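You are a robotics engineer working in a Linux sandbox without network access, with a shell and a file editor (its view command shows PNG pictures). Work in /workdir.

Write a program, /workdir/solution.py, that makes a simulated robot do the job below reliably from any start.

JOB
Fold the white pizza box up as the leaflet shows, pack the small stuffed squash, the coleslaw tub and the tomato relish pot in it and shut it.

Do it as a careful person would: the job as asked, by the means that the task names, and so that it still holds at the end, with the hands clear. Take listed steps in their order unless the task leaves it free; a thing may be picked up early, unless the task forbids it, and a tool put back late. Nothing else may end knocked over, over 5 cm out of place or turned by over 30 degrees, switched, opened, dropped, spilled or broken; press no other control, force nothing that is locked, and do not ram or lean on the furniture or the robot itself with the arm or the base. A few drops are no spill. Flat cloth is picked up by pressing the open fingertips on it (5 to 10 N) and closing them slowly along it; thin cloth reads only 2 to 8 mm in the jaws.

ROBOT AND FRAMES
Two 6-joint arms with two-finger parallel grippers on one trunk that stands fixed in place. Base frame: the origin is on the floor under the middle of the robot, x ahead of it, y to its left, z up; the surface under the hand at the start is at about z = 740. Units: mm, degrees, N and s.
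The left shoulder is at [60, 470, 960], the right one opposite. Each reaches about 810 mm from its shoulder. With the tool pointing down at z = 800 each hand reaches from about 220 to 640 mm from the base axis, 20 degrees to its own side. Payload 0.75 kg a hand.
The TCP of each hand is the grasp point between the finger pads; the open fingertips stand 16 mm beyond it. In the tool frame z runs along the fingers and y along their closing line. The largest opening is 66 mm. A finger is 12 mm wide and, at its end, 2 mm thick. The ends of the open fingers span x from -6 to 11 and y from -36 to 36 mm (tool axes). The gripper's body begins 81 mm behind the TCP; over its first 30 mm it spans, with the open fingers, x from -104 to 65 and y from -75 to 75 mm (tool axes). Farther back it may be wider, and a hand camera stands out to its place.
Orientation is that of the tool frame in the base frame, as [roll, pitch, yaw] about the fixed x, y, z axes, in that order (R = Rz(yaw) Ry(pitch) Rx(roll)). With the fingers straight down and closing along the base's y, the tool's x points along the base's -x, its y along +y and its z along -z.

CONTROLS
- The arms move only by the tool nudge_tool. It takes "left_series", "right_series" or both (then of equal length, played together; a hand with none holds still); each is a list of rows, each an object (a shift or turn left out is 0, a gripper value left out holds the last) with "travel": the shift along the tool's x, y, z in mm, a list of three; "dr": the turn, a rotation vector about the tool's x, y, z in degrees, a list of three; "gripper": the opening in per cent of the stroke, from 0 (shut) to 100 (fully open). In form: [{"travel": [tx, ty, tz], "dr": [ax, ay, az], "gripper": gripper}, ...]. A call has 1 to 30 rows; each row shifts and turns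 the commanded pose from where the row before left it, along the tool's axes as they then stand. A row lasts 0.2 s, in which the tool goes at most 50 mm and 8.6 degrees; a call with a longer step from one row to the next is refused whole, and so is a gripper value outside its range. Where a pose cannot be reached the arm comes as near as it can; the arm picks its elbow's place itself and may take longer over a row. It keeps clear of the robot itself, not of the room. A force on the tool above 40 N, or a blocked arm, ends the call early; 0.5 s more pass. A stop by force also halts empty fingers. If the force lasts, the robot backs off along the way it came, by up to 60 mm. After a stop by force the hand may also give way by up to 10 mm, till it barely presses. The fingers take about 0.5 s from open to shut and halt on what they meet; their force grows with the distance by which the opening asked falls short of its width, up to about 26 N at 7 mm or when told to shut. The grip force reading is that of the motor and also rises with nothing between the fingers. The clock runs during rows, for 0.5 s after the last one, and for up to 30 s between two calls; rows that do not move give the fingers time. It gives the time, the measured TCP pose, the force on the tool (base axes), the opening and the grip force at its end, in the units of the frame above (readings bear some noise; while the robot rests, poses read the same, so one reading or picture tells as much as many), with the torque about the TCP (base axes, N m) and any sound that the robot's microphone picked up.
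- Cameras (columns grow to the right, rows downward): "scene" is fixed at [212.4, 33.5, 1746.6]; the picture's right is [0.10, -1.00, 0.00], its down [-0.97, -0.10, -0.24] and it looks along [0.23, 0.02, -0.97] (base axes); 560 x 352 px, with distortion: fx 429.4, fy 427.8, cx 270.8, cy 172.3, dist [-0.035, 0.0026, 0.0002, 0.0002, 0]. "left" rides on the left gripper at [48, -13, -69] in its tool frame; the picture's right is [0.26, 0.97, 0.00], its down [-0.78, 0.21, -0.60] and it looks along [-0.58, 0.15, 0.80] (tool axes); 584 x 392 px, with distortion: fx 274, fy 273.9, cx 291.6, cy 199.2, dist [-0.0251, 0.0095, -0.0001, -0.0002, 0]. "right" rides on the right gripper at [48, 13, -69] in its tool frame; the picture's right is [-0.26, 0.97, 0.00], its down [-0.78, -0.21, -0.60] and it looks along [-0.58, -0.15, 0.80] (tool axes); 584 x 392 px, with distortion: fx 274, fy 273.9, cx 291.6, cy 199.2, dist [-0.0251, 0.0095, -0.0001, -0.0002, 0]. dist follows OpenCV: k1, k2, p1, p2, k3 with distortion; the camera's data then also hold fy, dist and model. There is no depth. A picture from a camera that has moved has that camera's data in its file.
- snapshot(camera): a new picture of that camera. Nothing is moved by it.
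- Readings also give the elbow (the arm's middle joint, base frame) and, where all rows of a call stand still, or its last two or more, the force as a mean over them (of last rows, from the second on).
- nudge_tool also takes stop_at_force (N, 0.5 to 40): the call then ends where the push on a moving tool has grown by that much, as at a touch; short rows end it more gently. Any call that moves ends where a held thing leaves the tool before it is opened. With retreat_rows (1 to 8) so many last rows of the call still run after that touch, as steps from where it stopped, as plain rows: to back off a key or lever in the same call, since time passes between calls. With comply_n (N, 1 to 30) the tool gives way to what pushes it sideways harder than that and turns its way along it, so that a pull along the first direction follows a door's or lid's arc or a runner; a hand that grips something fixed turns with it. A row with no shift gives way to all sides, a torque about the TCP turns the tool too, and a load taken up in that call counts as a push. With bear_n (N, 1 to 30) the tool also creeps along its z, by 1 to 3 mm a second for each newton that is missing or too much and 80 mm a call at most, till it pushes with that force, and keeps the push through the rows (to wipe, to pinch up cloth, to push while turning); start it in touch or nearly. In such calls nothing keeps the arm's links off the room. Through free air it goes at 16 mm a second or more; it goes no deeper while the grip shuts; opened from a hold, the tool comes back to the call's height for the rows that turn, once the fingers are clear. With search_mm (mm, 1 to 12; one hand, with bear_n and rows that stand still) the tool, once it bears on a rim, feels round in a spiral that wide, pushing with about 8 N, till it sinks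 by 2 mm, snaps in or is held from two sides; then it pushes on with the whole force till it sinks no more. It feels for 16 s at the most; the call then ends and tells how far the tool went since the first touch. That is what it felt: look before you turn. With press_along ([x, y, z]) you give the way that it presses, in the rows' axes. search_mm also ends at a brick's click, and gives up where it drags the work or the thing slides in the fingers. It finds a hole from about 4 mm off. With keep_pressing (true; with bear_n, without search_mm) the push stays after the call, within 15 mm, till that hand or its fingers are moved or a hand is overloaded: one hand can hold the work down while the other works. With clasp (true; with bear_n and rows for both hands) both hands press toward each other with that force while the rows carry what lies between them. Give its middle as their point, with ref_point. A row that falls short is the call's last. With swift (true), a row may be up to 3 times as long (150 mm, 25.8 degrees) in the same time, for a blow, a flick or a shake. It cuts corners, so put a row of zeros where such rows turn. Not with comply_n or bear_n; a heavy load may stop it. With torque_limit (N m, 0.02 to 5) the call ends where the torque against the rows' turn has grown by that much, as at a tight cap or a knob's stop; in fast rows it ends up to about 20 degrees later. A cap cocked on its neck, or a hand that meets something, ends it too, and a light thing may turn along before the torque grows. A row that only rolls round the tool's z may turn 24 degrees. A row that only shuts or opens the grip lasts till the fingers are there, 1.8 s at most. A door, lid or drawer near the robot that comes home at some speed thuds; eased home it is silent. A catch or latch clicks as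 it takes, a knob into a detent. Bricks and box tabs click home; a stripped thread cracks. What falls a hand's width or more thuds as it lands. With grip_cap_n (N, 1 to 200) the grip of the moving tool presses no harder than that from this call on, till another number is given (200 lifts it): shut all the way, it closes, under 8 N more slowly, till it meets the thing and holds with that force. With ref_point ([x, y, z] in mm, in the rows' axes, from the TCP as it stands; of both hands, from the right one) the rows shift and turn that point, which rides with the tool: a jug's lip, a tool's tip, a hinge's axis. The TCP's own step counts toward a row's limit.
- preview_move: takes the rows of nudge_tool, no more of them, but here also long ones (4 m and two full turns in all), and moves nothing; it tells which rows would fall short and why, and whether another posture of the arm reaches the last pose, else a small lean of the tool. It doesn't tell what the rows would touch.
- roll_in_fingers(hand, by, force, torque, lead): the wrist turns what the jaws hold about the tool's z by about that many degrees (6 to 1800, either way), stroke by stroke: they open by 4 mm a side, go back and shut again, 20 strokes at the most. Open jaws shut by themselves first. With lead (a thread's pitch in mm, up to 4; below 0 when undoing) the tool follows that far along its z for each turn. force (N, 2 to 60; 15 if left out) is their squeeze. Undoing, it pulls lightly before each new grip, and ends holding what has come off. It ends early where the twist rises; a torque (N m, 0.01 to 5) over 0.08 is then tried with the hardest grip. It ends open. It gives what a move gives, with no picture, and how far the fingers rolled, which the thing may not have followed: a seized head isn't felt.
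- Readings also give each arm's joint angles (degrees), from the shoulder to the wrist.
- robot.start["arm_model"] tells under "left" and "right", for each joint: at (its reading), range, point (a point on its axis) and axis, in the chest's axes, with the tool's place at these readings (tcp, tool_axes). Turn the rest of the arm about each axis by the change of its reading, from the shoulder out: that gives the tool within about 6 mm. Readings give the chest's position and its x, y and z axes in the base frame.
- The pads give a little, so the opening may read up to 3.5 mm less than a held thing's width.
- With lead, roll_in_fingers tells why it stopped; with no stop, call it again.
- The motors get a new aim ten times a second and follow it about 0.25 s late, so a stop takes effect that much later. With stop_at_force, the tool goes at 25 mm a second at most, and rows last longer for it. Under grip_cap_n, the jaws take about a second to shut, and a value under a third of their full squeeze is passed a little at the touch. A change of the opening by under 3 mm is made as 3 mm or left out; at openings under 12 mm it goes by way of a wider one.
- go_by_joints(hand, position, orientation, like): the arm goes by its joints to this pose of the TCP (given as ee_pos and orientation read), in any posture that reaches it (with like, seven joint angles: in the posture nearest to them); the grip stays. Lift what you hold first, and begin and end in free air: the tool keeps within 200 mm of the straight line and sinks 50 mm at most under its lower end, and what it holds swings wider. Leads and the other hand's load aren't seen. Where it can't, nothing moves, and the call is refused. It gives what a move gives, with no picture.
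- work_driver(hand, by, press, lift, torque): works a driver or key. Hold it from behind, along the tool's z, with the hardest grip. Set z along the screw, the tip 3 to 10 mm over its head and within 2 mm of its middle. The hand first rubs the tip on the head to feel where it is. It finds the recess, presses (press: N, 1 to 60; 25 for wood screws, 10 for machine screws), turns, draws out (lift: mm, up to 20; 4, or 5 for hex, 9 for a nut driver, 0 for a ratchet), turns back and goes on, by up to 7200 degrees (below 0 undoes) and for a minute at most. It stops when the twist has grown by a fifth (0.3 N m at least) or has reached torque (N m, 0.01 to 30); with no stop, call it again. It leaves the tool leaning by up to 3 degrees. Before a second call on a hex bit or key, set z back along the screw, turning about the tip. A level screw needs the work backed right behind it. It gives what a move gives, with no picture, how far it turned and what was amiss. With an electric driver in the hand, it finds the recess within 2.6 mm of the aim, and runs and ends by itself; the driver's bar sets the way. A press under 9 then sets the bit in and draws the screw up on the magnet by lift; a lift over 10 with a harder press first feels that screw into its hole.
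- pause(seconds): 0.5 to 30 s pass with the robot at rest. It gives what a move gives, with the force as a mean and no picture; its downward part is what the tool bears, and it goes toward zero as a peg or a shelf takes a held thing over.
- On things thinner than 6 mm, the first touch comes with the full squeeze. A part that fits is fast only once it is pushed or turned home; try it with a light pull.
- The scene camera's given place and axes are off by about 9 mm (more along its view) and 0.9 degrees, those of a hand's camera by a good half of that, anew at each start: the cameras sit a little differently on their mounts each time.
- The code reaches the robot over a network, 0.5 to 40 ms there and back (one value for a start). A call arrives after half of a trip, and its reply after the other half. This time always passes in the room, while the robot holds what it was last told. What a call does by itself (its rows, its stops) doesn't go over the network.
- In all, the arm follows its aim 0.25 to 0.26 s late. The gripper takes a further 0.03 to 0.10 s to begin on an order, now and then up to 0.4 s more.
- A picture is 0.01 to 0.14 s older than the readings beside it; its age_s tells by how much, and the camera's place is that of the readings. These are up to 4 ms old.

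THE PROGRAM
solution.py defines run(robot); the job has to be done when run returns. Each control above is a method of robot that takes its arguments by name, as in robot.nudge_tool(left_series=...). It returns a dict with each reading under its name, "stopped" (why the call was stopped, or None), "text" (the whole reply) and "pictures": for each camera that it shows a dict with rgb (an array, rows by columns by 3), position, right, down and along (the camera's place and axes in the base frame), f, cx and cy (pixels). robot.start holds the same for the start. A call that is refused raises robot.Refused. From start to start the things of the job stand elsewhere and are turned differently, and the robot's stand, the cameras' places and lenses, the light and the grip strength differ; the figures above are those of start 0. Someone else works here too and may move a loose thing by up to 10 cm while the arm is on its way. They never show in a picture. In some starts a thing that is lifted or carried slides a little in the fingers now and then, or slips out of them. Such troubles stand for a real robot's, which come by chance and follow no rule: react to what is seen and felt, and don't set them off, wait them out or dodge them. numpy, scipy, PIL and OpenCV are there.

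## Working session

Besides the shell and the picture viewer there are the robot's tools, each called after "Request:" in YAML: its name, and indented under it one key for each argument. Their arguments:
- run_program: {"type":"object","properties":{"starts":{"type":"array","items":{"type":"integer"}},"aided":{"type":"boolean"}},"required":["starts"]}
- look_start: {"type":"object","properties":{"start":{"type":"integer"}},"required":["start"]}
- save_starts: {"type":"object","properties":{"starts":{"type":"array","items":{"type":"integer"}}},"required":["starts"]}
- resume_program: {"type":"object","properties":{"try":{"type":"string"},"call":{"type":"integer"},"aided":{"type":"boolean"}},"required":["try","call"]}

Start 0 reads:
time_s: 0.0
left_ee_pos: [318.6, 324.4, 1025.4]
left_orientation: [179.5, -0.6, 179.9]
left_contact_force: [-0.7, 0.0, 0.2]
left_moment: [-0.01, -0.01, 0.0]
left_opening: 66.0
left_gripper_force: 0.1
left_joint angles: [29.4, -10.8, 0.0, 108.6, -0.1, 83.0, 29.2]
left_elbow: [62.2, 468.9, 1266.1]
right_ee_pos: [350.5, -36.2, 984.5]
right_orientation: [-179.2, -0.6, -179.7]
right_contact_force: [0.0, 0.2, 0.1]
right_moment: [0.02, 0.0, 0.02]
right_opening: 66.0
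right_gripper_force: 0.0
right_joint angles: [56.2, 36.5, 0.0, 50.0, 0.1, 94.5, 55.9]
right_elbow: [186.0, -282.0, 1166.1]
chest position: [0.1, -0.1, 960.0]
chest axes: [[1.0, -0.0002, 0.0], [0.0002, 1.0, 0.0], [0.0, 0.0, 1.0]]
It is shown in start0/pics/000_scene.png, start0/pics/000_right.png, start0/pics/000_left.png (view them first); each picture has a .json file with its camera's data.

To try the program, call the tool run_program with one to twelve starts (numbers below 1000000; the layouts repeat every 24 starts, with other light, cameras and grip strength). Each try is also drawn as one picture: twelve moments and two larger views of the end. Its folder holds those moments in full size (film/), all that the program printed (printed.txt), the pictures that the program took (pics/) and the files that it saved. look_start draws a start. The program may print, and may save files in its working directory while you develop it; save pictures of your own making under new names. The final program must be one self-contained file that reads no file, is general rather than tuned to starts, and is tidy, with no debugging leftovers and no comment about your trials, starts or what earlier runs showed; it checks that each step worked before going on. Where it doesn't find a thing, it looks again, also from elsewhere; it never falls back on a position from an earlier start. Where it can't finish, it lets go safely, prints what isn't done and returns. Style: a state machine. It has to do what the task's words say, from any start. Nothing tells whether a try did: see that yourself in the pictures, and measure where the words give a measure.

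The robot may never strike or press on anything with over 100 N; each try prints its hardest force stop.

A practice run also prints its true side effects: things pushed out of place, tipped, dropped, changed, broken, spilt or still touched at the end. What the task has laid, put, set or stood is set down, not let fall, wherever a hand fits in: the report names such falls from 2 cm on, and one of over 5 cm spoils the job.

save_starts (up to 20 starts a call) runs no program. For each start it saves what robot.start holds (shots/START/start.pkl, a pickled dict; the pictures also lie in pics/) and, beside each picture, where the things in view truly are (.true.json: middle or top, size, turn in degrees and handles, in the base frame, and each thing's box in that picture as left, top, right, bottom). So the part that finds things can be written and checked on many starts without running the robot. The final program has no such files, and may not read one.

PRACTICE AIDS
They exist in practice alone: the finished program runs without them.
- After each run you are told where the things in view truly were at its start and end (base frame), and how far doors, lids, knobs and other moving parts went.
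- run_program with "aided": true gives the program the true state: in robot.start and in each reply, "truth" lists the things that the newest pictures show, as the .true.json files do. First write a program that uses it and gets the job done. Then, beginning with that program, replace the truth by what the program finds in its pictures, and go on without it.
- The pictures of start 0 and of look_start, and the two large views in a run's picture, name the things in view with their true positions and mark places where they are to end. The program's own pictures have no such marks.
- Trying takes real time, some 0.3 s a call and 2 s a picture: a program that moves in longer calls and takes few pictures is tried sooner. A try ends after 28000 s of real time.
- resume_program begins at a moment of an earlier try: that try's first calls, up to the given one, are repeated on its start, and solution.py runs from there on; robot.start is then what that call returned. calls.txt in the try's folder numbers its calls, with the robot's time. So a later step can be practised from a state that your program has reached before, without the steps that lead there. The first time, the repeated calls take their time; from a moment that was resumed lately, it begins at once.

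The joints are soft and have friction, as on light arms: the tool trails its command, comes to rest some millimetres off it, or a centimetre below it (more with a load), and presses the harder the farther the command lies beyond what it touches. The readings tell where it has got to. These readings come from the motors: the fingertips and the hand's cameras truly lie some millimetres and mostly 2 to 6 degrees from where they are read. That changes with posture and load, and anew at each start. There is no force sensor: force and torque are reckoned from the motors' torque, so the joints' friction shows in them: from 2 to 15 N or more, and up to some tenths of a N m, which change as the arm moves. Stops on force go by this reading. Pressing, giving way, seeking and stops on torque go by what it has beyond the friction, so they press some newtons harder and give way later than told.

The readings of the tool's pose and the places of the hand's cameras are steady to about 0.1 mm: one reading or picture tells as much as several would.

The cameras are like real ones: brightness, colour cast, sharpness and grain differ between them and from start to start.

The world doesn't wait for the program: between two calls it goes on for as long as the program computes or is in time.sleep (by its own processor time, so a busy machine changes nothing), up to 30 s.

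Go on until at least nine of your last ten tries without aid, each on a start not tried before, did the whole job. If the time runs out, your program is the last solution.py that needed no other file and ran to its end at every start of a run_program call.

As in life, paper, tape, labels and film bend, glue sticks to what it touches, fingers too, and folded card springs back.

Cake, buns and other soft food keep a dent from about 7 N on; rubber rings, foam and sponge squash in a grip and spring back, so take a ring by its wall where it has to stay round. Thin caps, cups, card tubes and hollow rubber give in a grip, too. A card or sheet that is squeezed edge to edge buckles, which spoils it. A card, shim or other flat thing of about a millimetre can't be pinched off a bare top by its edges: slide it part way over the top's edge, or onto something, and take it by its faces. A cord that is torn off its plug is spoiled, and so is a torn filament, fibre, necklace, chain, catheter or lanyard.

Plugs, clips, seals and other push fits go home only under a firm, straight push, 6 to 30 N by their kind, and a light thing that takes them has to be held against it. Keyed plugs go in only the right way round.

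```bash
cd /workdir; ls -laR . | head -50; cat start0/pics/*.json; nproc; free -g; python3 -V; pip list 2>/dev/null | head -80
```

```text
.:
total 16
drwxr-xr-x  4 agent agent 4096 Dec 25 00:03 .
drwxr-xr-x 22 root  root  4096 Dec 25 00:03 ..
drwxr-xr-x  2 agent agent 4096 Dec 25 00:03 pics
drwxr-xr-x  3 agent agent 4096 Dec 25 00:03 start0

./pics:
total 8
drwxr-xr-x 2 agent agent 4096 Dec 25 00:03 .
drwxr-xr-x 4 agent agent 4096 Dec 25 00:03 ..

./start0:
total 12
drwxr-xr-x 3 agent agent 4096 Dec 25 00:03 .
drwxr-xr-x 4 agent agent 4096 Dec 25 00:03 ..
drwxr-xr-x 2 agent agent 4096 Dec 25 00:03 pics

./start0/pics:
total 1032
drwxr-xr-x 2 agent agent   4096 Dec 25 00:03 .
drwxr-xr-x 3 agent agent   4096 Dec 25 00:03 ..
-rw-r--r-- 1 agent agent    274 Jan  1  1970 000_left.json
-rw-r--r-- 1 agent agent 319150 Jan  1  1970 000_left.png
-rw-r--r-- 1 agent agent    278 Jan  1  1970 000_right.json
-rw-r--r-- 1 agent agent 373432 Jan  1  1970 000_right.png
-rw-r--r-- 1 agent agent    272 Jan  1  1970 000_scene.json
-rw-r--r-- 1 agent agent 338181 Jan  1  1970 000_scene.png
{"position": [271.5, 311.3, 1094.5], "right": [-0.2532, 0.9674, 0.0103], "down": [0.7824, 0.1985, 0.5903], "along": [0.569, 0.1575, -0.8072], "f": 274.0, "cx": 291.6, "cy": 199.2, "fy": 273.9, "dist": [-0.0251, 0.0095, -0.0001, -0.0002, 0], "model": "radial", "age_s": 0.04}{"position": [302.9, -22.5, 1052.8], "right": [0.2514, 0.9677, -0.0165], "down": [0.7824, -0.1932, 0.5921], "along": [0.5698, -0.1618, -0.8057], "f": 274.0, "cx": 291.6, "cy": 199.2, "fy": 273.9, "dist": [-0.0251, 0.0095, -0.0001, -0.0002, 0], "model": "radial", "age_s": 0.017}{"position": [212.4, 33.5, 1746.6], "right": [0.0991, -0.9951, 0.0], "down": [-0.9671, -0.0963, -0.2356], "along": [0.2345, 0.0233, -0.9718], "f": 429.4, "cx":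 270.8, "cy": 172.3, "fy": 427.8, "dist": [-0.035, 0.0026, 0.0002, 0.0002, 0], "model": "radial", "age_s": 0.051}2
               total        used        free      shared  buff/cache   available
Mem:               3           0           3           0           0           3
Swap:              0           0           0
Python 3.13.15
```

View /workdir/start0/pics/000_scene.png

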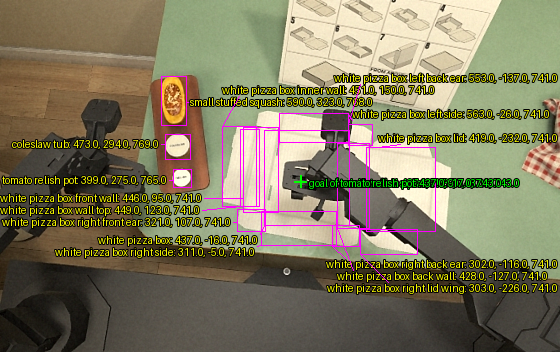

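View /workdir/start0/pics/000_right.png

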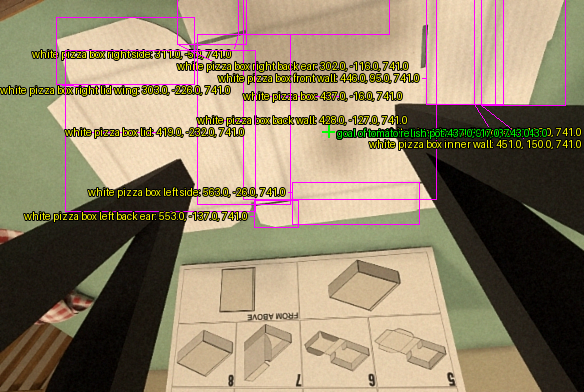

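View /workdir/start0/pics/000_left.png

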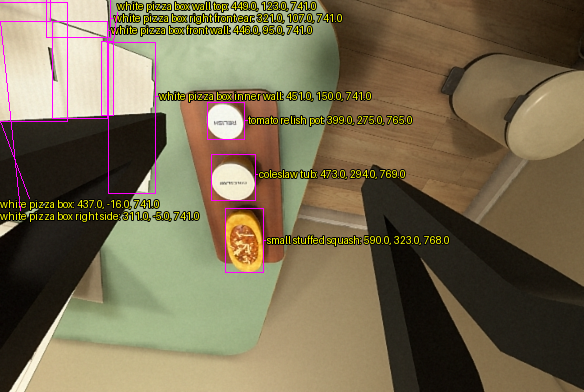

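Request:
save_starts:
  starts: [0,1,2,3,4,5,6,7,8,9,10,11]

```text
shots/0: start.pkl, pics/000_scene.true.json, pics/000_right.true.json, pics/000_left.true.json
shots/1: start.pkl, pics/000_scene.true.json, pics/000_right.true.json, pics/000_left.true.json
shots/2: start.pkl, pics/000_scene.true.json, pics/000_right.true.json, pics/000_left.true.json
shots/3: start.pkl, pics/000_scene.true.json, pics/000_right.true.json, pics/000_left.true.json
shots/4: start.pkl, pics/000_scene.true.json, pics/000_right.true.json, pics/000_left.true.json
shots/5: start.pkl, pics/000_scene.true.json, pics/000_right.true.json, pics/000_left.true.json
shots/6: start.pkl, pics/000_scene.true.json, pics/000_right.true.json, pics/000_left.true.json
shots/7: start.pkl, pics/000_scene.true.json, pics/000_right.true.json, pics/000_left.true.json
shots/8: start.pkl, pics/000_scene.true.json, pics/000_right.true.json, pics/000_left.true.json
shots/9: start.pkl, pics/000_scene.true.json, pics/000_right.true.json, pics/000_left.true.json
shots/10: start.pkl, pics/000_scene.true.json, pics/000_right.true.json, pics/000_left.true.json
shots/11: start.pkl, pics/000_scene.true.json, pics/000_right.true.json, pics/000_left.true.json
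```

```bash
cd /workdir; python3 -c "
import numpy, scipy, cv2, PIL; print(numpy.__version__, scipy.__version__, cv2.__version__, PIL.__version__)"; python3 -c "import matplotlib" ; python3 -c "import mujoco"; ls
```

```text
2.3.5 1.16.1 4.12.0 12.3.0
pics
shots
start0Traceback (most recent call last):
  File "<string>", line 1, in <module>
    import matplotlib
ModuleNotFoundError: No module named 'matplotlib'
```

Request:
save_starts:
  starts: [12,13,14,15,16,17,18,19,20,21,22,23]

```text
shots/12: start.pkl, pics/000_scene.true.json, pics/000_right.true.json, pics/000_left.true.json
shots/13: start.pkl, pics/000_scene.true.json, pics/000_right.true.json, pics/000_left.true.json
shots/14: start.pkl, pics/000_scene.true.json, pics/000_right.true.json, pics/000_left.true.json
shots/15: start.pkl, pics/000_scene.true.json, pics/000_right.true.json, pics/000_left.true.json
shots/16: start.pkl, pics/000_scene.true.json, pics/000_right.true.json, pics/000_left.true.json
shots/17: start.pkl, pics/000_scene.true.json, pics/000_right.true.json, pics/000_left.true.json
shots/18: start.pkl, pics/000_scene.true.json, pics/000_right.true.json, pics/000_left.true.json
shots/19: start.pkl, pics/000_scene.true.json, pics/000_right.true.json, pics/000_left.true.json
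shots/20: start.pkl, pics/000_scene.true.json, pics/000_right.true.json, pics/000_left.true.json
shots/21: start.pkl, pics/000_scene.true.json, pics/000_right.true.json, pics/000_left.true.json
shots/22: start.pkl, pics/000_scene.true.json, pics/000_right.true.json, pics/000_left.true.json
shots/23: start.pkl, pics/000_scene.true.json, pics/000_right.true.json, pics/000_left.true.json
```

```bash
cd /workdir; ls shots/0 shots/0/pics; cat shots/0/pics/000_scene.true.json; python3 -c "
import pickle
s=pickle.load(open('shots/0/start.pkl','rb'))
for k,v in s.items():
    if k=='pictures':
        for c,p in v.items(): print(c,{a:(b if a!='rgb' else b.shape) for a,b in p.items()})
    else: print(k,':',v)
"; python3 -c "import mujoco; print(mujoco.__version__)"
```

```text
shots/0:
pics
start.pkl

shots/0/pics:
000_left.json
000_left.png
000_left.true.json
000_right.json
000_right.png
000_right.true.json
000_scene.json
000_scene.png
000_scene.true.json
{"time_s": 0.0, "things": [{"name": "white pizza box", "centre": [437.0, -16.0, 741.0], "size": [203.0, 173.0, 3.0], "yaw": 175.0, "tilt": 0, "foot_top_z": [740.0, 743.0], "box": [264, 130, 349, 225]}, {"name": "small stuffed squash", "centre": [590.0, 323.0, 768.0], "size": [56.0, 125.0, 37.0], "yaw": -76.0, "tilt": 0, "foot_top_z": [750.0, 787.0], "box": [161, 76, 186, 125]}, {"name": "white pizza box inside", "top": [437.0, -17.0, 743.0], "size": [176.0, 136.0], "yaw": 175.0}, {"name": "coleslaw tub", "centre": [473.0, 294.0, 769.0], "size": [56.0, 56.0, 38.0], "yaw": -76.0, "tilt": 0, "foot_top_z": [750.0, 788.0], "box": [165, 134, 190, 159]}, {"name": "tomato relish pot", "centre": [399.0, 275.0, 765.0], "size": [42.0, 42.0, 30.0], "yaw": -76.0, "tilt": 0, "foot_top_z": [750.0, 780.0], "box": [173, 169, 191, 187]}, {"name":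 "white pizza box right side", "centre": [311.0, -5.0, 741.0], "moves": "turns", "axis": [0.08, 1.0, 0.0], "pivot": [336.0, -7.0, 741.0], "now": 0.0, "shut_open": [90.0, 0.0], "box": [261, 211, 336, 245]}, {"name": "white pizza box right back ear", "centre": [302.0, -116.0, 741.0], "handles": [[305.0, -137.0, 741.0]], "moves": "turns", "axis": [-1.0, 0.08, 0.0], "pivot": [304.0, -88.0, 741.0], "now": 0.0, "shut_open": [90.0, 0.0], "box": [332, 225, 359, 246]}, {"name": "white pizza box back wall", "centre": [428.0, -127.0, 741.0], "moves": "turns", "axis": [-1.0, 0.08, 0.0], "pivot": [430.0, -102.0, 741.0], "now": -0.0, "shut_open": [90.0, 0.0], "box": [337, 143, 369, 228]}, {"name": "white pizza box right front ear", "centre": [321.0, 107.0, 741.0], "handles": [[327.0, 129.0, 741.0]], "moves": "turns", "axis": [1.0, -0.08, 0.0], "pivot": [318.0, 78.0, 741.0], "now": -0.0, "shut_open": [90.0, 0.0], "box": [237, 209, 265, 231]}, {"name": "white pizza box front wall", "centre": [446.0, 95.0, 741.0], "moves": "turns", "axis": [1.0, -0.08, 0.0], "pivot": [444.0, 71.0, 741.0], "now": -0.0, "shut_open": [90.0, 0.0], "box": [243, 127, 278, 212]}, {"name": "white pizza box wall top", "centre": [449.0, 123.0, 741.0], "moves": "turns", "axis": [1.0, -0.08, 0.0], "pivot": [448.0, 119.0, 741.0], "now": -0.0, "shut_open": [90.0, 0.0], "box": [240, 129, 259, 206]}, {"name": "white pizza box right lid wing", "centre": [303.0, -226.0, 741.0], "handles": [[288.0, -236.0, 741.0]], "moves": "turns", "axis": [0.08, 1.0, 0.0], "pivot": [322.0, -224.0, 741.0], "now": 0.0, "shut_open": [90.0, 0.0], "box": [360, 229, 417, 254]}, {"name": "white pizza box lid", "centre": [419.0, -232.0, 741.0], "moves": "turns", "axis": [-1.0, 0.08, 0.0], "pivot": [426.0, -151.0, 741.0], "now": 0.0, "shut_open":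 [90.0, 0.0], "box": [366, 147, 435, 231]}, {"name": "white pizza box left side", "centre": [563.0, -26.0, 741.0], "moves": "turns", "axis": [-0.08, -1.0, 0.0], "pivot": [538.0, -24.0, 741.0], "now": 0.0, "shut_open": [90.0, 0.0], "box": [279, 113, 348, 142]}, {"name": "white pizza box inner wall", "centre": [451.0, 150.0, 741.0], "handles": [[452.0, 166.0, 741.0]], "moves": "turns", "axis": [1.0, -0.08, 0.0], "pivot": [449.0, 126.0, 741.0], "now": -0.0, "shut_open": [90.0, 0.0], "box": [222, 126, 256, 206]}, {"name": "white pizza box left back ear", "centre": [553.0, -137.0, 741.0], "handles": [[542.0, -157.0, 741.0]], "moves": "turns", "axis": [-1.0, 0.08, 0.0], "pivot": [556.0, -109.0, 741.0], "now": 0.0, "shut_open": [90.0, 0.0], "box": [348, 124, 372, 145]}]}stopped : None
text : time_s: 0.0
left_ee_pos: [318.6, 324.4, 1025.4]
left_orientation: [179.5, -0.6, 179.9]
left_contact_force: [-0.7, 0.0, 0.2]
left_moment: [-0.01, -0.01, 0.0]
left_opening: 66.0
left_gripper_force: 0.1
left_joint angles: [29.4, -10.8, 0.0, 108.6, -0.1, 83.0, 29.2]
left_elbow: [62.2, 468.9, 1266.1]
right_ee_pos: [350.5, -36.2, 984.5]
right_orientation: [-179.2, -0.6, -179.7]
right_contact_force: [0.0, 0.2, 0.1]
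right_moment: [0.02, 0.0, 0.02]
right_opening: 66.0
right_gripper_force: 0.0
right_joint angles: [56.2, 36.5, 0.0, 50.0, 0.1, 94.5, 55.9]
right_elbow: [186.0, -282.0, 1166.1]
chest position: [0.1, -0.1, 960.0]
chest axes: [[1.0, -0.0002, 0.0], [0.0002, 1.0, 0.0], [0.0, 0.0, 1.0]]
time_s : 0.0
left_ee_pos : [318.6, 324.4, 1025.4]
left_orientation : [179.5, -0.6, 179.9]
left_contact_force : [-0.7, 0.0, 0.2]
left_moment : [-0.01, -0.01, 0.0]
left_opening : 66.0
left_gripper_force : 0.1
left_joint angles : [29.4, -10.8, 0.0, 108.6, -0.1, 83.0, 29.2]
left_elbow : [62.2, 468.9, 1266.1]
right_ee_pos : [350.5, -36.2, 984.5]
right_orientation : [-179.2, -0.6, -179.7]
right_contact_force : [0.0, 0.2, 0.1]
right_moment : [0.02, 0.0, 0.02]
right_opening : 66.0
right_gripper_force : 0.0
right_joint angles : [56.2, 36.5, 0.0, 50.0, 0.1, 94.5, 55.9]
right_elbow : [186.0, -282.0, 1166.1]
chest position : [0.1, -0.1, 960.0]
chest axes : [[1.0, -0.0002, 0.0], [0.0002, 1.0, 0.0], [0.0, 0.0, 1.0]]
scene {'position': array([ 212.4,   33.5, 1746.6]), 'right': array([ 0.0991, -0.9951,  0.    ]), 'down': array([-0.9671, -0.0963, -0.2356]), 'along': array([ 0.2345,  0.0233, -0.9718]), 'f': 429.4, 'cx': 270.8, 'cy': 172.3, 'fy': 427.8, 'dist': array([-0.035 ,  0.0026,  0.0002,  0.0002,  0.    ]), 'model': 'radial', 'age_s': 0.051, 'rgb': (352, 560, 3)}
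right {'position': array([ 302.9,  -22.5, 1052.8]), 'right': array([ 0.2514,  0.9677, -0.0165]), 'down': array([ 0.7824, -0.1932,  0.5921]), 'along': array([ 0.5698, -0.1618, -0.8057]), 'f': 274.0, 'cx': 291.6, 'cy': 199.2, 'fy': 273.9, 'dist': array([-0.0251,  0.0095, -0.0001, -0.0002,  0.    ]), 'model': 'radial', 'age_s': 0.017, 'rgb': (392, 584, 3)}
left {'position': array([ 271.5,  311.3, 1094.5]), 'right': array([-0.2532,  0.9674,  0.0103]), 'down': array([0.7824, 0.1985, 0.5903]), 'along': array([ 0.569 ,  0.1575, -0.8072]), 'f': 274.0, 'cx': 291.6, 'cy': 199.2, 'fy': 273.9, 'dist': array([-0.0251,  0.0095, -0.0001, -0.0002,  0.    ]), 'model': 'radial', 'age_s': 0.04, 'rgb': (392, 584, 3)}
arm_model : {'left': {'at': [29.39, -10.82, 0.0, 108.59, -0.07, 83.03, 29.22], 'range': [[-175.0, 175.0], [-104.0, 70.0], [0.0, 0.0], [2.0, 178.0], [-175.0, 175.0], [-105.0, 126.0], [-175.0, 175.0]], 'point': [[60.0, 470.0, -48.0], [60.0, 470.0, 0.0], [60.0, 470.0, 0.0], [61.9, 468.9, 305.8], [234.5, 371.7, 278.8], [320.9, 323.0, 265.3], [319.7, 323.9, 160.5]], 'axis': [[0.0, 0.0, -1.0], [0.4908, 0.8713, 0.0], [0.0, 0.0, 0.0], [0.4908, 0.8713, 0.0], [-0.8633, 0.4863, 0.1352], [0.491, 0.8712, 0.0012], [0.0117, -0.0079, 0.9999]], 'slides': [False, False, False, False, False, False, False], 'tcp': [318.6, 324.6, 65.5], 'tool_axes': [[-0.9999, 0.0024, 0.0109], [0.0025, 1.0, 0.0079], [-0.0109, 0.0079, -0.9999]]}, 'right': {'at': [56.17, 36.51, 0.0, 50.02, 0.07, 94.51, 55.85], 'range': [[-175.0, 175.0], [-104.0, 70.0], [0.0, 0.0], [2.0, 178.0], [-175.0, 175.0], [-105.0, 126.0], [-175.0, 175.0]], 'point': [[60.0, -470.0, -48.1], [60.0, -470.0, 0.0], [60.0, -470.0, 0.0], [186.0, -282.0, 205.7], [297.2, -116.2, 217.8], [352.8, -33.2, 223.9], [351.6, -34.7, 119.2]], 'axis': [[0.0, 0.0, 1.0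], [-0.8307, 0.5568, 0.0], [0.0, 0.0, 0.0], [-0.8307, 0.5568, 0.0], [0.5558, 0.8291, 0.0606], [-0.8307, 0.5567, 0.0012], [-0.011, -0.0143, -0.9998]], 'slides': [False, False, False, False, False, False, False], 'tcp': [350.6, -36.1, 24.2], 'tool_axes': [[-0.9999, -0.0047, 0.0103], [-0.0048, 0.9999, -0.0142], [-0.0102, -0.0143, -0.9998]]}}
3.10.0
```

```bash
cd /workdir; mkdir -p v; cat > mont.py <<'E'
import sys,pickle,numpy as np,cv2
from PIL import Image
ims=[pickle.load(open(f'shots/{i}/start.pkl','rb'))['pictures']['scene']['rgb'].copy() for i in range(24)]
for i,im in enumerate(ims): cv2.putText(im,str(i),(5,25),0,0.9,(255,0,0),2)
for k in range(2):
    rows=[np.hstack(ims[k*12+r*3:k*12+r*3+3]) for r in range(4)]
    Image.fromarray(np.vstack(rows)).save(f'v/m{k}.png')
E
python3 mont.py
python3 - <<'E'
import json
for i in range(24):
    seen={}
    for c in ['scene','left','right']:
        for t in json.load(open(f'/workdir/shots/{i}/pics/000_{c}.true.json'))['things']: seen[t['name']]=t
    print(i,[(n[:12],t.get('centre',t.get('top')),t['size'],t['yaw']) for n,t in seen.items() if 'size' in t])
E
```

```text
0 [('white pizza ', [437.0, -16.0, 741.0], [203.0, 173.0, 3.0], 175.0), ('small stuffe', [590.0, 323.0, 768.0], [56.0, 125.0, 37.0], -76.0), ('white pizza ', [437.0, -17.0, 743.0], [176.0, 136.0], 175.0), ('coleslaw tub', [473.0, 294.0, 769.0], [56.0, 56.0, 38.0], -76.0), ('tomato relis', [399.0, 275.0, 765.0], [42.0, 42.0, 30.0], -76.0)]
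1 [('white pizza ', [479.0, -153.0, 741.0], [203.0, 173.0, 3.0], -169.0), ('small stuffe', [706.0, 208.0, 768.0], [56.0, 125.0, 37.0], -76.0), ('white pizza ', [480.0, -154.0, 743.0], [176.0, 136.0], -169.0), ('coleslaw tub', [590.0, 180.0, 769.0], [56.0, 56.0, 38.0], -76.0), ('tomato relis', [515.0, 162.0, 765.0], [42.0, 42.0, 30.0], -76.0)]
2 [('white pizza ', [384.0, -87.0, 741.0], [203.0, 173.0, 3.0], 176.0), ('small stuffe', [542.0, 233.0, 768.0], [56.0, 125.0, 37.0], -89.0), ('white pizza ', [383.0, -88.0, 743.0], [176.0, 136.0], 176.0), ('coleslaw tub', [422.0, 231.0, 769.0], [56.0, 56.0, 38.0], -89.0), ('tomato relis', [345.0, 229.0, 765.0], [42.0, 42.0, 30.0], -89.0), ('cherry chees', [467.0, 231.0, 745.0], [120.0, 300.0, 10.0], -89.0)]
3 [('white pizza ', [396.0, -74.0, 741.0], [203.0, 173.0, 3.0], 169.0), ('small stuffe', [539.0, 224.0, 768.0], [56.0, 125.0, 37.0], -95.0), ('white pizza ', [396.0, -76.0, 743.0], [176.0, 136.0], 169.0), ('coleslaw tub', [420.0, 234.0, 769.0], [56.0, 56.0, 38.0], -95.0), ('tomato relis', [343.0, 241.0, 765.0], [42.0, 42.0, 30.0], -95.0), ('cherry chees', [465.0, 230.0, 745.0], [120.0, 300.0, 10.0], -95.0)]
4 [('white pizza ', [427.0, -85.0, 741.0], [203.0, 173.0, 3.0], 163.0), ('small stuffe', [495.0, 248.0, 768.0], [56.0, 125.0, 37.0], -71.0), ('white pizza ', [426.0, -87.0, 743.0], [176.0, 136.0], 163.0), ('coleslaw tub', [381.0, 209.0, 769.0], [56.0, 56.0, 38.0], -71.0), ('tomato relis', [308.0, 185.0, 765.0], [42.0, 42.0, 30.0], -71.0)]
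5 [('white pizza ', [357.0, -168.0, 741.0], [203.0, 173.0, 3.0], -178.0), ('small stuffe', [456.0, 114.0, 768.0], [56.0, 125.0, 37.0], -104.0), ('white pizza ', [357.0, -170.0, 743.0], [176.0, 136.0], -178.0), ('coleslaw tub', [340.0, 142.0, 769.0], [56.0, 56.0, 38.0], -104.0), ('tomato relis', [265.0, 160.0, 765.0], [42.0, 42.0, 30.0], -104.0), ('cherry chees', [384.0, 131.0, 745.0], [120.0, 300.0, 10.0], -104.0)]
6 [('white pizza ', [410.0, -210.0, 741.0], [203.0, 173.0, 3.0], -177.0), ('small stuffe', [480.0, 126.0, 768.0], [56.0, 125.0, 37.0], -86.0), ('white pizza ', [410.0, -212.0, 743.0], [176.0, 136.0], -177.0), ('coleslaw tub', [361.0, 117.0, 769.0], [56.0, 56.0, 38.0], -86.0), ('tomato relis', [284.0, 111.0, 765.0], [42.0, 42.0, 30.0], -86.0), ('cherry chees', [406.0, 120.0, 745.0], [120.0, 300.0, 10.0], -86.0)]
7 [('white pizza ', [320.0, -24.0, 741.0], [203.0, 173.0, 3.0], 179.0), ('small stuffe', [415.0, 276.0, 768.0], [56.0, 125.0, 37.0], 88.0), ('white pizza ', [320.0, -25.0, 743.0], [176.0, 136.0], 179.0), ('coleslaw tub', [535.0, 273.0, 769.0], [56.0, 56.0, 38.0], 88.0), ('tomato relis', [612.0, 271.0, 765.0], [42.0, 42.0, 30.0], 88.0), ('cherry chees', [490.0, 274.0, 745.0], [120.0, 300.0, 10.0], 88.0)]
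8 [('white pizza ', [327.0, -151.0, 741.0], [203.0, 173.0, 3.0], -150.0), ('small stuffe', [446.0, 137.0, 768.0], [56.0, 125.0, 37.0], -95.0), ('white pizza ', [328.0, -153.0, 743.0], [176.0, 136.0], -150.0), ('coleslaw tub', [326.0, 146.0, 769.0], [56.0, 56.0, 38.0], -95.0), ('tomato relis', [249.0, 152.0, 765.0], [42.0, 42.0, 30.0], -95.0), ('cherry chees', [371.0, 143.0, 745.0], [120.0, 300.0, 10.0], -95.0)]
9 [('white pizza ', [440.0, -197.0, 741.0], [203.0, 173.0, 3.0], 166.0), ('small stuffe', [475.0, 66.0, 768.0], [56.0, 125.0, 37.0], -94.0), ('white pizza ', [439.0, -198.0, 743.0], [176.0, 136.0], 166.0), ('coleslaw tub', [355.0, 74.0, 769.0], [56.0, 56.0, 38.0], -94.0), ('tomato relis', [279.0, 79.0, 765.0], [42.0, 42.0, 30.0], -94.0), ('cherry chees', [400.0, 71.0, 745.0], [120.0, 300.0, 10.0], -94.0)]
10 [('white pizza ', [411.0, -145.0, 741.0], [203.0, 173.0, 3.0], 175.0), ('small stuffe', [485.0, 149.0, 768.0], [56.0, 125.0, 37.0], -89.0), ('white pizza ', [411.0, -147.0, 743.0], [176.0, 136.0], 175.0), ('coleslaw tub', [365.0, 147.0, 769.0], [56.0, 56.0, 38.0], -89.0), ('tomato relis', [288.0, 146.0, 765.0], [42.0, 42.0, 30.0], -89.0), ('cherry chees', [410.0, 148.0, 745.0], [120.0, 300.0, 10.0], -89.0)]
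11 [('white pizza ', [427.0, -154.0, 741.0], [203.0, 173.0, 3.0], 176.0), ('small stuffe', [672.0, 142.0, 768.0], [56.0, 125.0, 37.0], -87.0), ('white pizza ', [426.0, -156.0, 743.0], [176.0, 136.0], 176.0), ('coleslaw tub', [552.0, 136.0, 769.0], [56.0, 56.0, 38.0], -87.0), ('tomato relis', [475.0, 132.0, 765.0], [42.0, 42.0, 30.0], -87.0)]
12 [('white pizza ', [422.0, -164.0, 741.0], [203.0, 173.0, 3.0], -180.0), ('small stuffe', [593.0, 152.0, 768.0], [56.0, 125.0, 37.0], -86.0), ('white pizza ', [422.0, -165.0, 743.0], [176.0, 136.0], -180.0), ('coleslaw tub', [473.0, 145.0, 769.0], [56.0, 56.0, 38.0], -86.0), ('tomato relis', [396.0, 140.0, 765.0], [42.0, 42.0, 30.0], -86.0), ('cherry chees', [518.0, 147.0, 745.0], [120.0, 300.0, 10.0], -86.0)]
13 [('white pizza ', [411.0, -48.0, 741.0], [203.0, 173.0, 3.0], -157.0), ('small stuffe', [504.0, 229.0, 768.0], [56.0, 125.0, 37.0], -86.0), ('white pizza ', [412.0, -50.0, 743.0], [176.0, 136.0], -157.0), ('coleslaw tub', [385.0, 221.0, 769.0], [56.0, 56.0, 38.0], -86.0), ('tomato relis', [308.0, 216.0, 765.0], [42.0, 42.0, 30.0], -86.0), ('cherry chees', [430.0, 224.0, 745.0], [120.0, 300.0, 10.0], -86.0)]
14 [('white pizza ', [392.0, -203.0, 741.0], [203.0, 173.0, 3.0], 169.0), ('small stuffe', [360.0, 106.0, 768.0], [56.0, 125.0, 37.0], 83.0), ('white pizza ', [391.0, -204.0, 743.0], [176.0, 136.0], 169.0), ('coleslaw tub', [479.0, 91.0, 769.0], [56.0, 56.0, 38.0], 83.0), ('tomato relis', [555.0, 81.0, 765.0], [42.0, 42.0, 30.0], 83.0), ('cherry chees', [434.0, 96.0, 745.0], [120.0, 300.0, 10.0], 83.0)]
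15 [('white pizza ', [427.0, -47.0, 741.0], [203.0, 173.0, 3.0], -160.0), ('small stuffe', [555.0, 247.0, 768.0], [56.0, 125.0, 37.0], -105.0), ('white pizza ', [427.0, -48.0, 743.0], [176.0, 136.0], -160.0), ('coleslaw tub', [439.0, 277.0, 769.0], [56.0, 56.0, 38.0], -105.0), ('tomato relis', [365.0, 297.0, 765.0], [42.0, 42.0, 30.0], -105.0), ('cherry chees', [483.0, 266.0, 745.0], [120.0, 300.0, 10.0], -105.0)]
16 [('white pizza ', [346.0, -91.0, 741.0], [203.0, 173.0, 3.0], -173.0), ('small stuffe', [453.0, 170.0, 768.0], [56.0, 125.0, 37.0], -92.0), ('white pizza ', [347.0, -93.0, 743.0], [176.0, 136.0], -173.0), ('coleslaw tub', [333.0, 175.0, 769.0], [56.0, 56.0, 38.0], -92.0), ('tomato relis', [257.0, 178.0, 765.0], [42.0, 42.0, 30.0], -92.0), ('cherry chees', [378.0, 173.0, 745.0], [120.0, 300.0, 10.0], -92.0)]
17 [('white pizza ', [366.0, -7.0, 741.0], [203.0, 173.0, 3.0], -167.0), ('small stuffe', [273.0, 270.0, 768.0], [56.0, 125.0, 37.0], 93.0), ('white pizza ', [367.0, -9.0, 743.0], [176.0, 136.0], -167.0), ('coleslaw tub', [393.0, 278.0, 769.0], [56.0, 56.0, 38.0], 93.0), ('tomato relis', [470.0, 282.0, 765.0], [42.0, 42.0, 30.0], 93.0), ('cherry chees', [348.0, 275.0, 745.0], [120.0, 300.0, 10.0], 93.0)]
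18 [('white pizza ', [511.0, -321.0, 741.0], [203.0, 173.0, 3.0], -171.0), ('small stuffe', [597.0, 101.0, 768.0], [56.0, 125.0, 37.0], -54.0), ('white pizza ', [511.0, -322.0, 743.0], [176.0, 136.0], -171.0), ('coleslaw tub', [501.0, 30.0, 769.0], [56.0, 56.0, 38.0], -54.0), ('tomato relis', [439.0, -15.0, 765.0], [42.0, 42.0, 30.0], -54.0)]
19 [('white pizza ', [415.0, -232.0, 741.0], [203.0, 173.0, 3.0], 174.0), ('small stuffe', [536.0, 75.0, 768.0], [56.0, 125.0, 37.0], -94.0), ('white pizza ', [415.0, -233.0, 743.0], [176.0, 136.0], 174.0), ('coleslaw tub', [416.0, 84.0, 769.0], [56.0, 56.0, 38.0], -94.0), ('tomato relis', [339.0, 89.0, 765.0], [42.0, 42.0, 30.0], -94.0), ('cherry chees', [461.0, 81.0, 745.0], [120.0, 300.0, 10.0], -94.0)]
20 [('white pizza ', [437.0, -44.0, 741.0], [203.0, 173.0, 3.0], 169.0), ('small stuffe', [580.0, 238.0, 768.0], [56.0, 125.0, 37.0], -88.0), ('white pizza ', [436.0, -46.0, 743.0], [176.0, 136.0], 169.0), ('coleslaw tub', [460.0, 233.0, 769.0], [56.0, 56.0, 38.0], -88.0), ('tomato relis', [383.0, 230.0, 765.0], [42.0, 42.0, 30.0], -88.0), ('cherry chees', [505.0, 235.0, 745.0], [120.0, 300.0, 10.0], -88.0)]
21 [('white pizza ', [404.0, -35.0, 741.0], [203.0, 173.0, 3.0], -174.0), ('small stuffe', [460.0, 242.0, 768.0], [56.0, 125.0, 37.0], 96.0), ('white pizza ', [404.0, -37.0, 743.0], [176.0, 136.0], -174.0), ('coleslaw tub', [579.0, 255.0, 769.0], [56.0, 56.0, 38.0], 96.0), ('tomato relis', [656.0, 263.0, 765.0], [42.0, 42.0, 30.0], 96.0), ('cherry chees', [535.0, 250.0, 745.0], [120.0, 300.0, 10.0], 96.0)]
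22 [('white pizza ', [311.0, -292.0, 741.0], [203.0, 173.0, 3.0], 178.0), ('small stuffe', [462.0, 81.0, 768.0], [56.0, 125.0, 37.0], -65.0), ('white pizza ', [311.0, -293.0, 743.0], [176.0, 136.0], 178.0), ('coleslaw tub', [353.0, 31.0, 769.0], [56.0, 56.0, 38.0], -65.0), ('tomato relis', [283.0, -1.0, 765.0], [42.0, 42.0, 30.0], -65.0), ('cherry chees', [394.0, 50.0, 745.0], [120.0, 300.0, 10.0], -65.0), ('pizza box le', [615.0, -341.0, 873.0], [420.0, 193.0, 265.0], -87.0)]
23 [('white pizza ', [456.0, -147.0, 741.0], [203.0, 173.0, 3.0], -172.0), ('small stuffe', [536.0, 212.0, 768.0], [56.0, 125.0, 37.0], -81.0), ('white pizza ', [456.0, -149.0, 743.0], [176.0, 136.0], -172.0), ('coleslaw tub', [417.0, 194.0, 769.0], [56.0, 56.0, 38.0], -81.0), ('tomato relis', [341.0, 183.0, 765.0], [42.0, 42.0, 30.0], -81.0), ('cherry chees', [462.0, 201.0, 745.0], [120.0, 300.0, 10.0], -81.0)]
```

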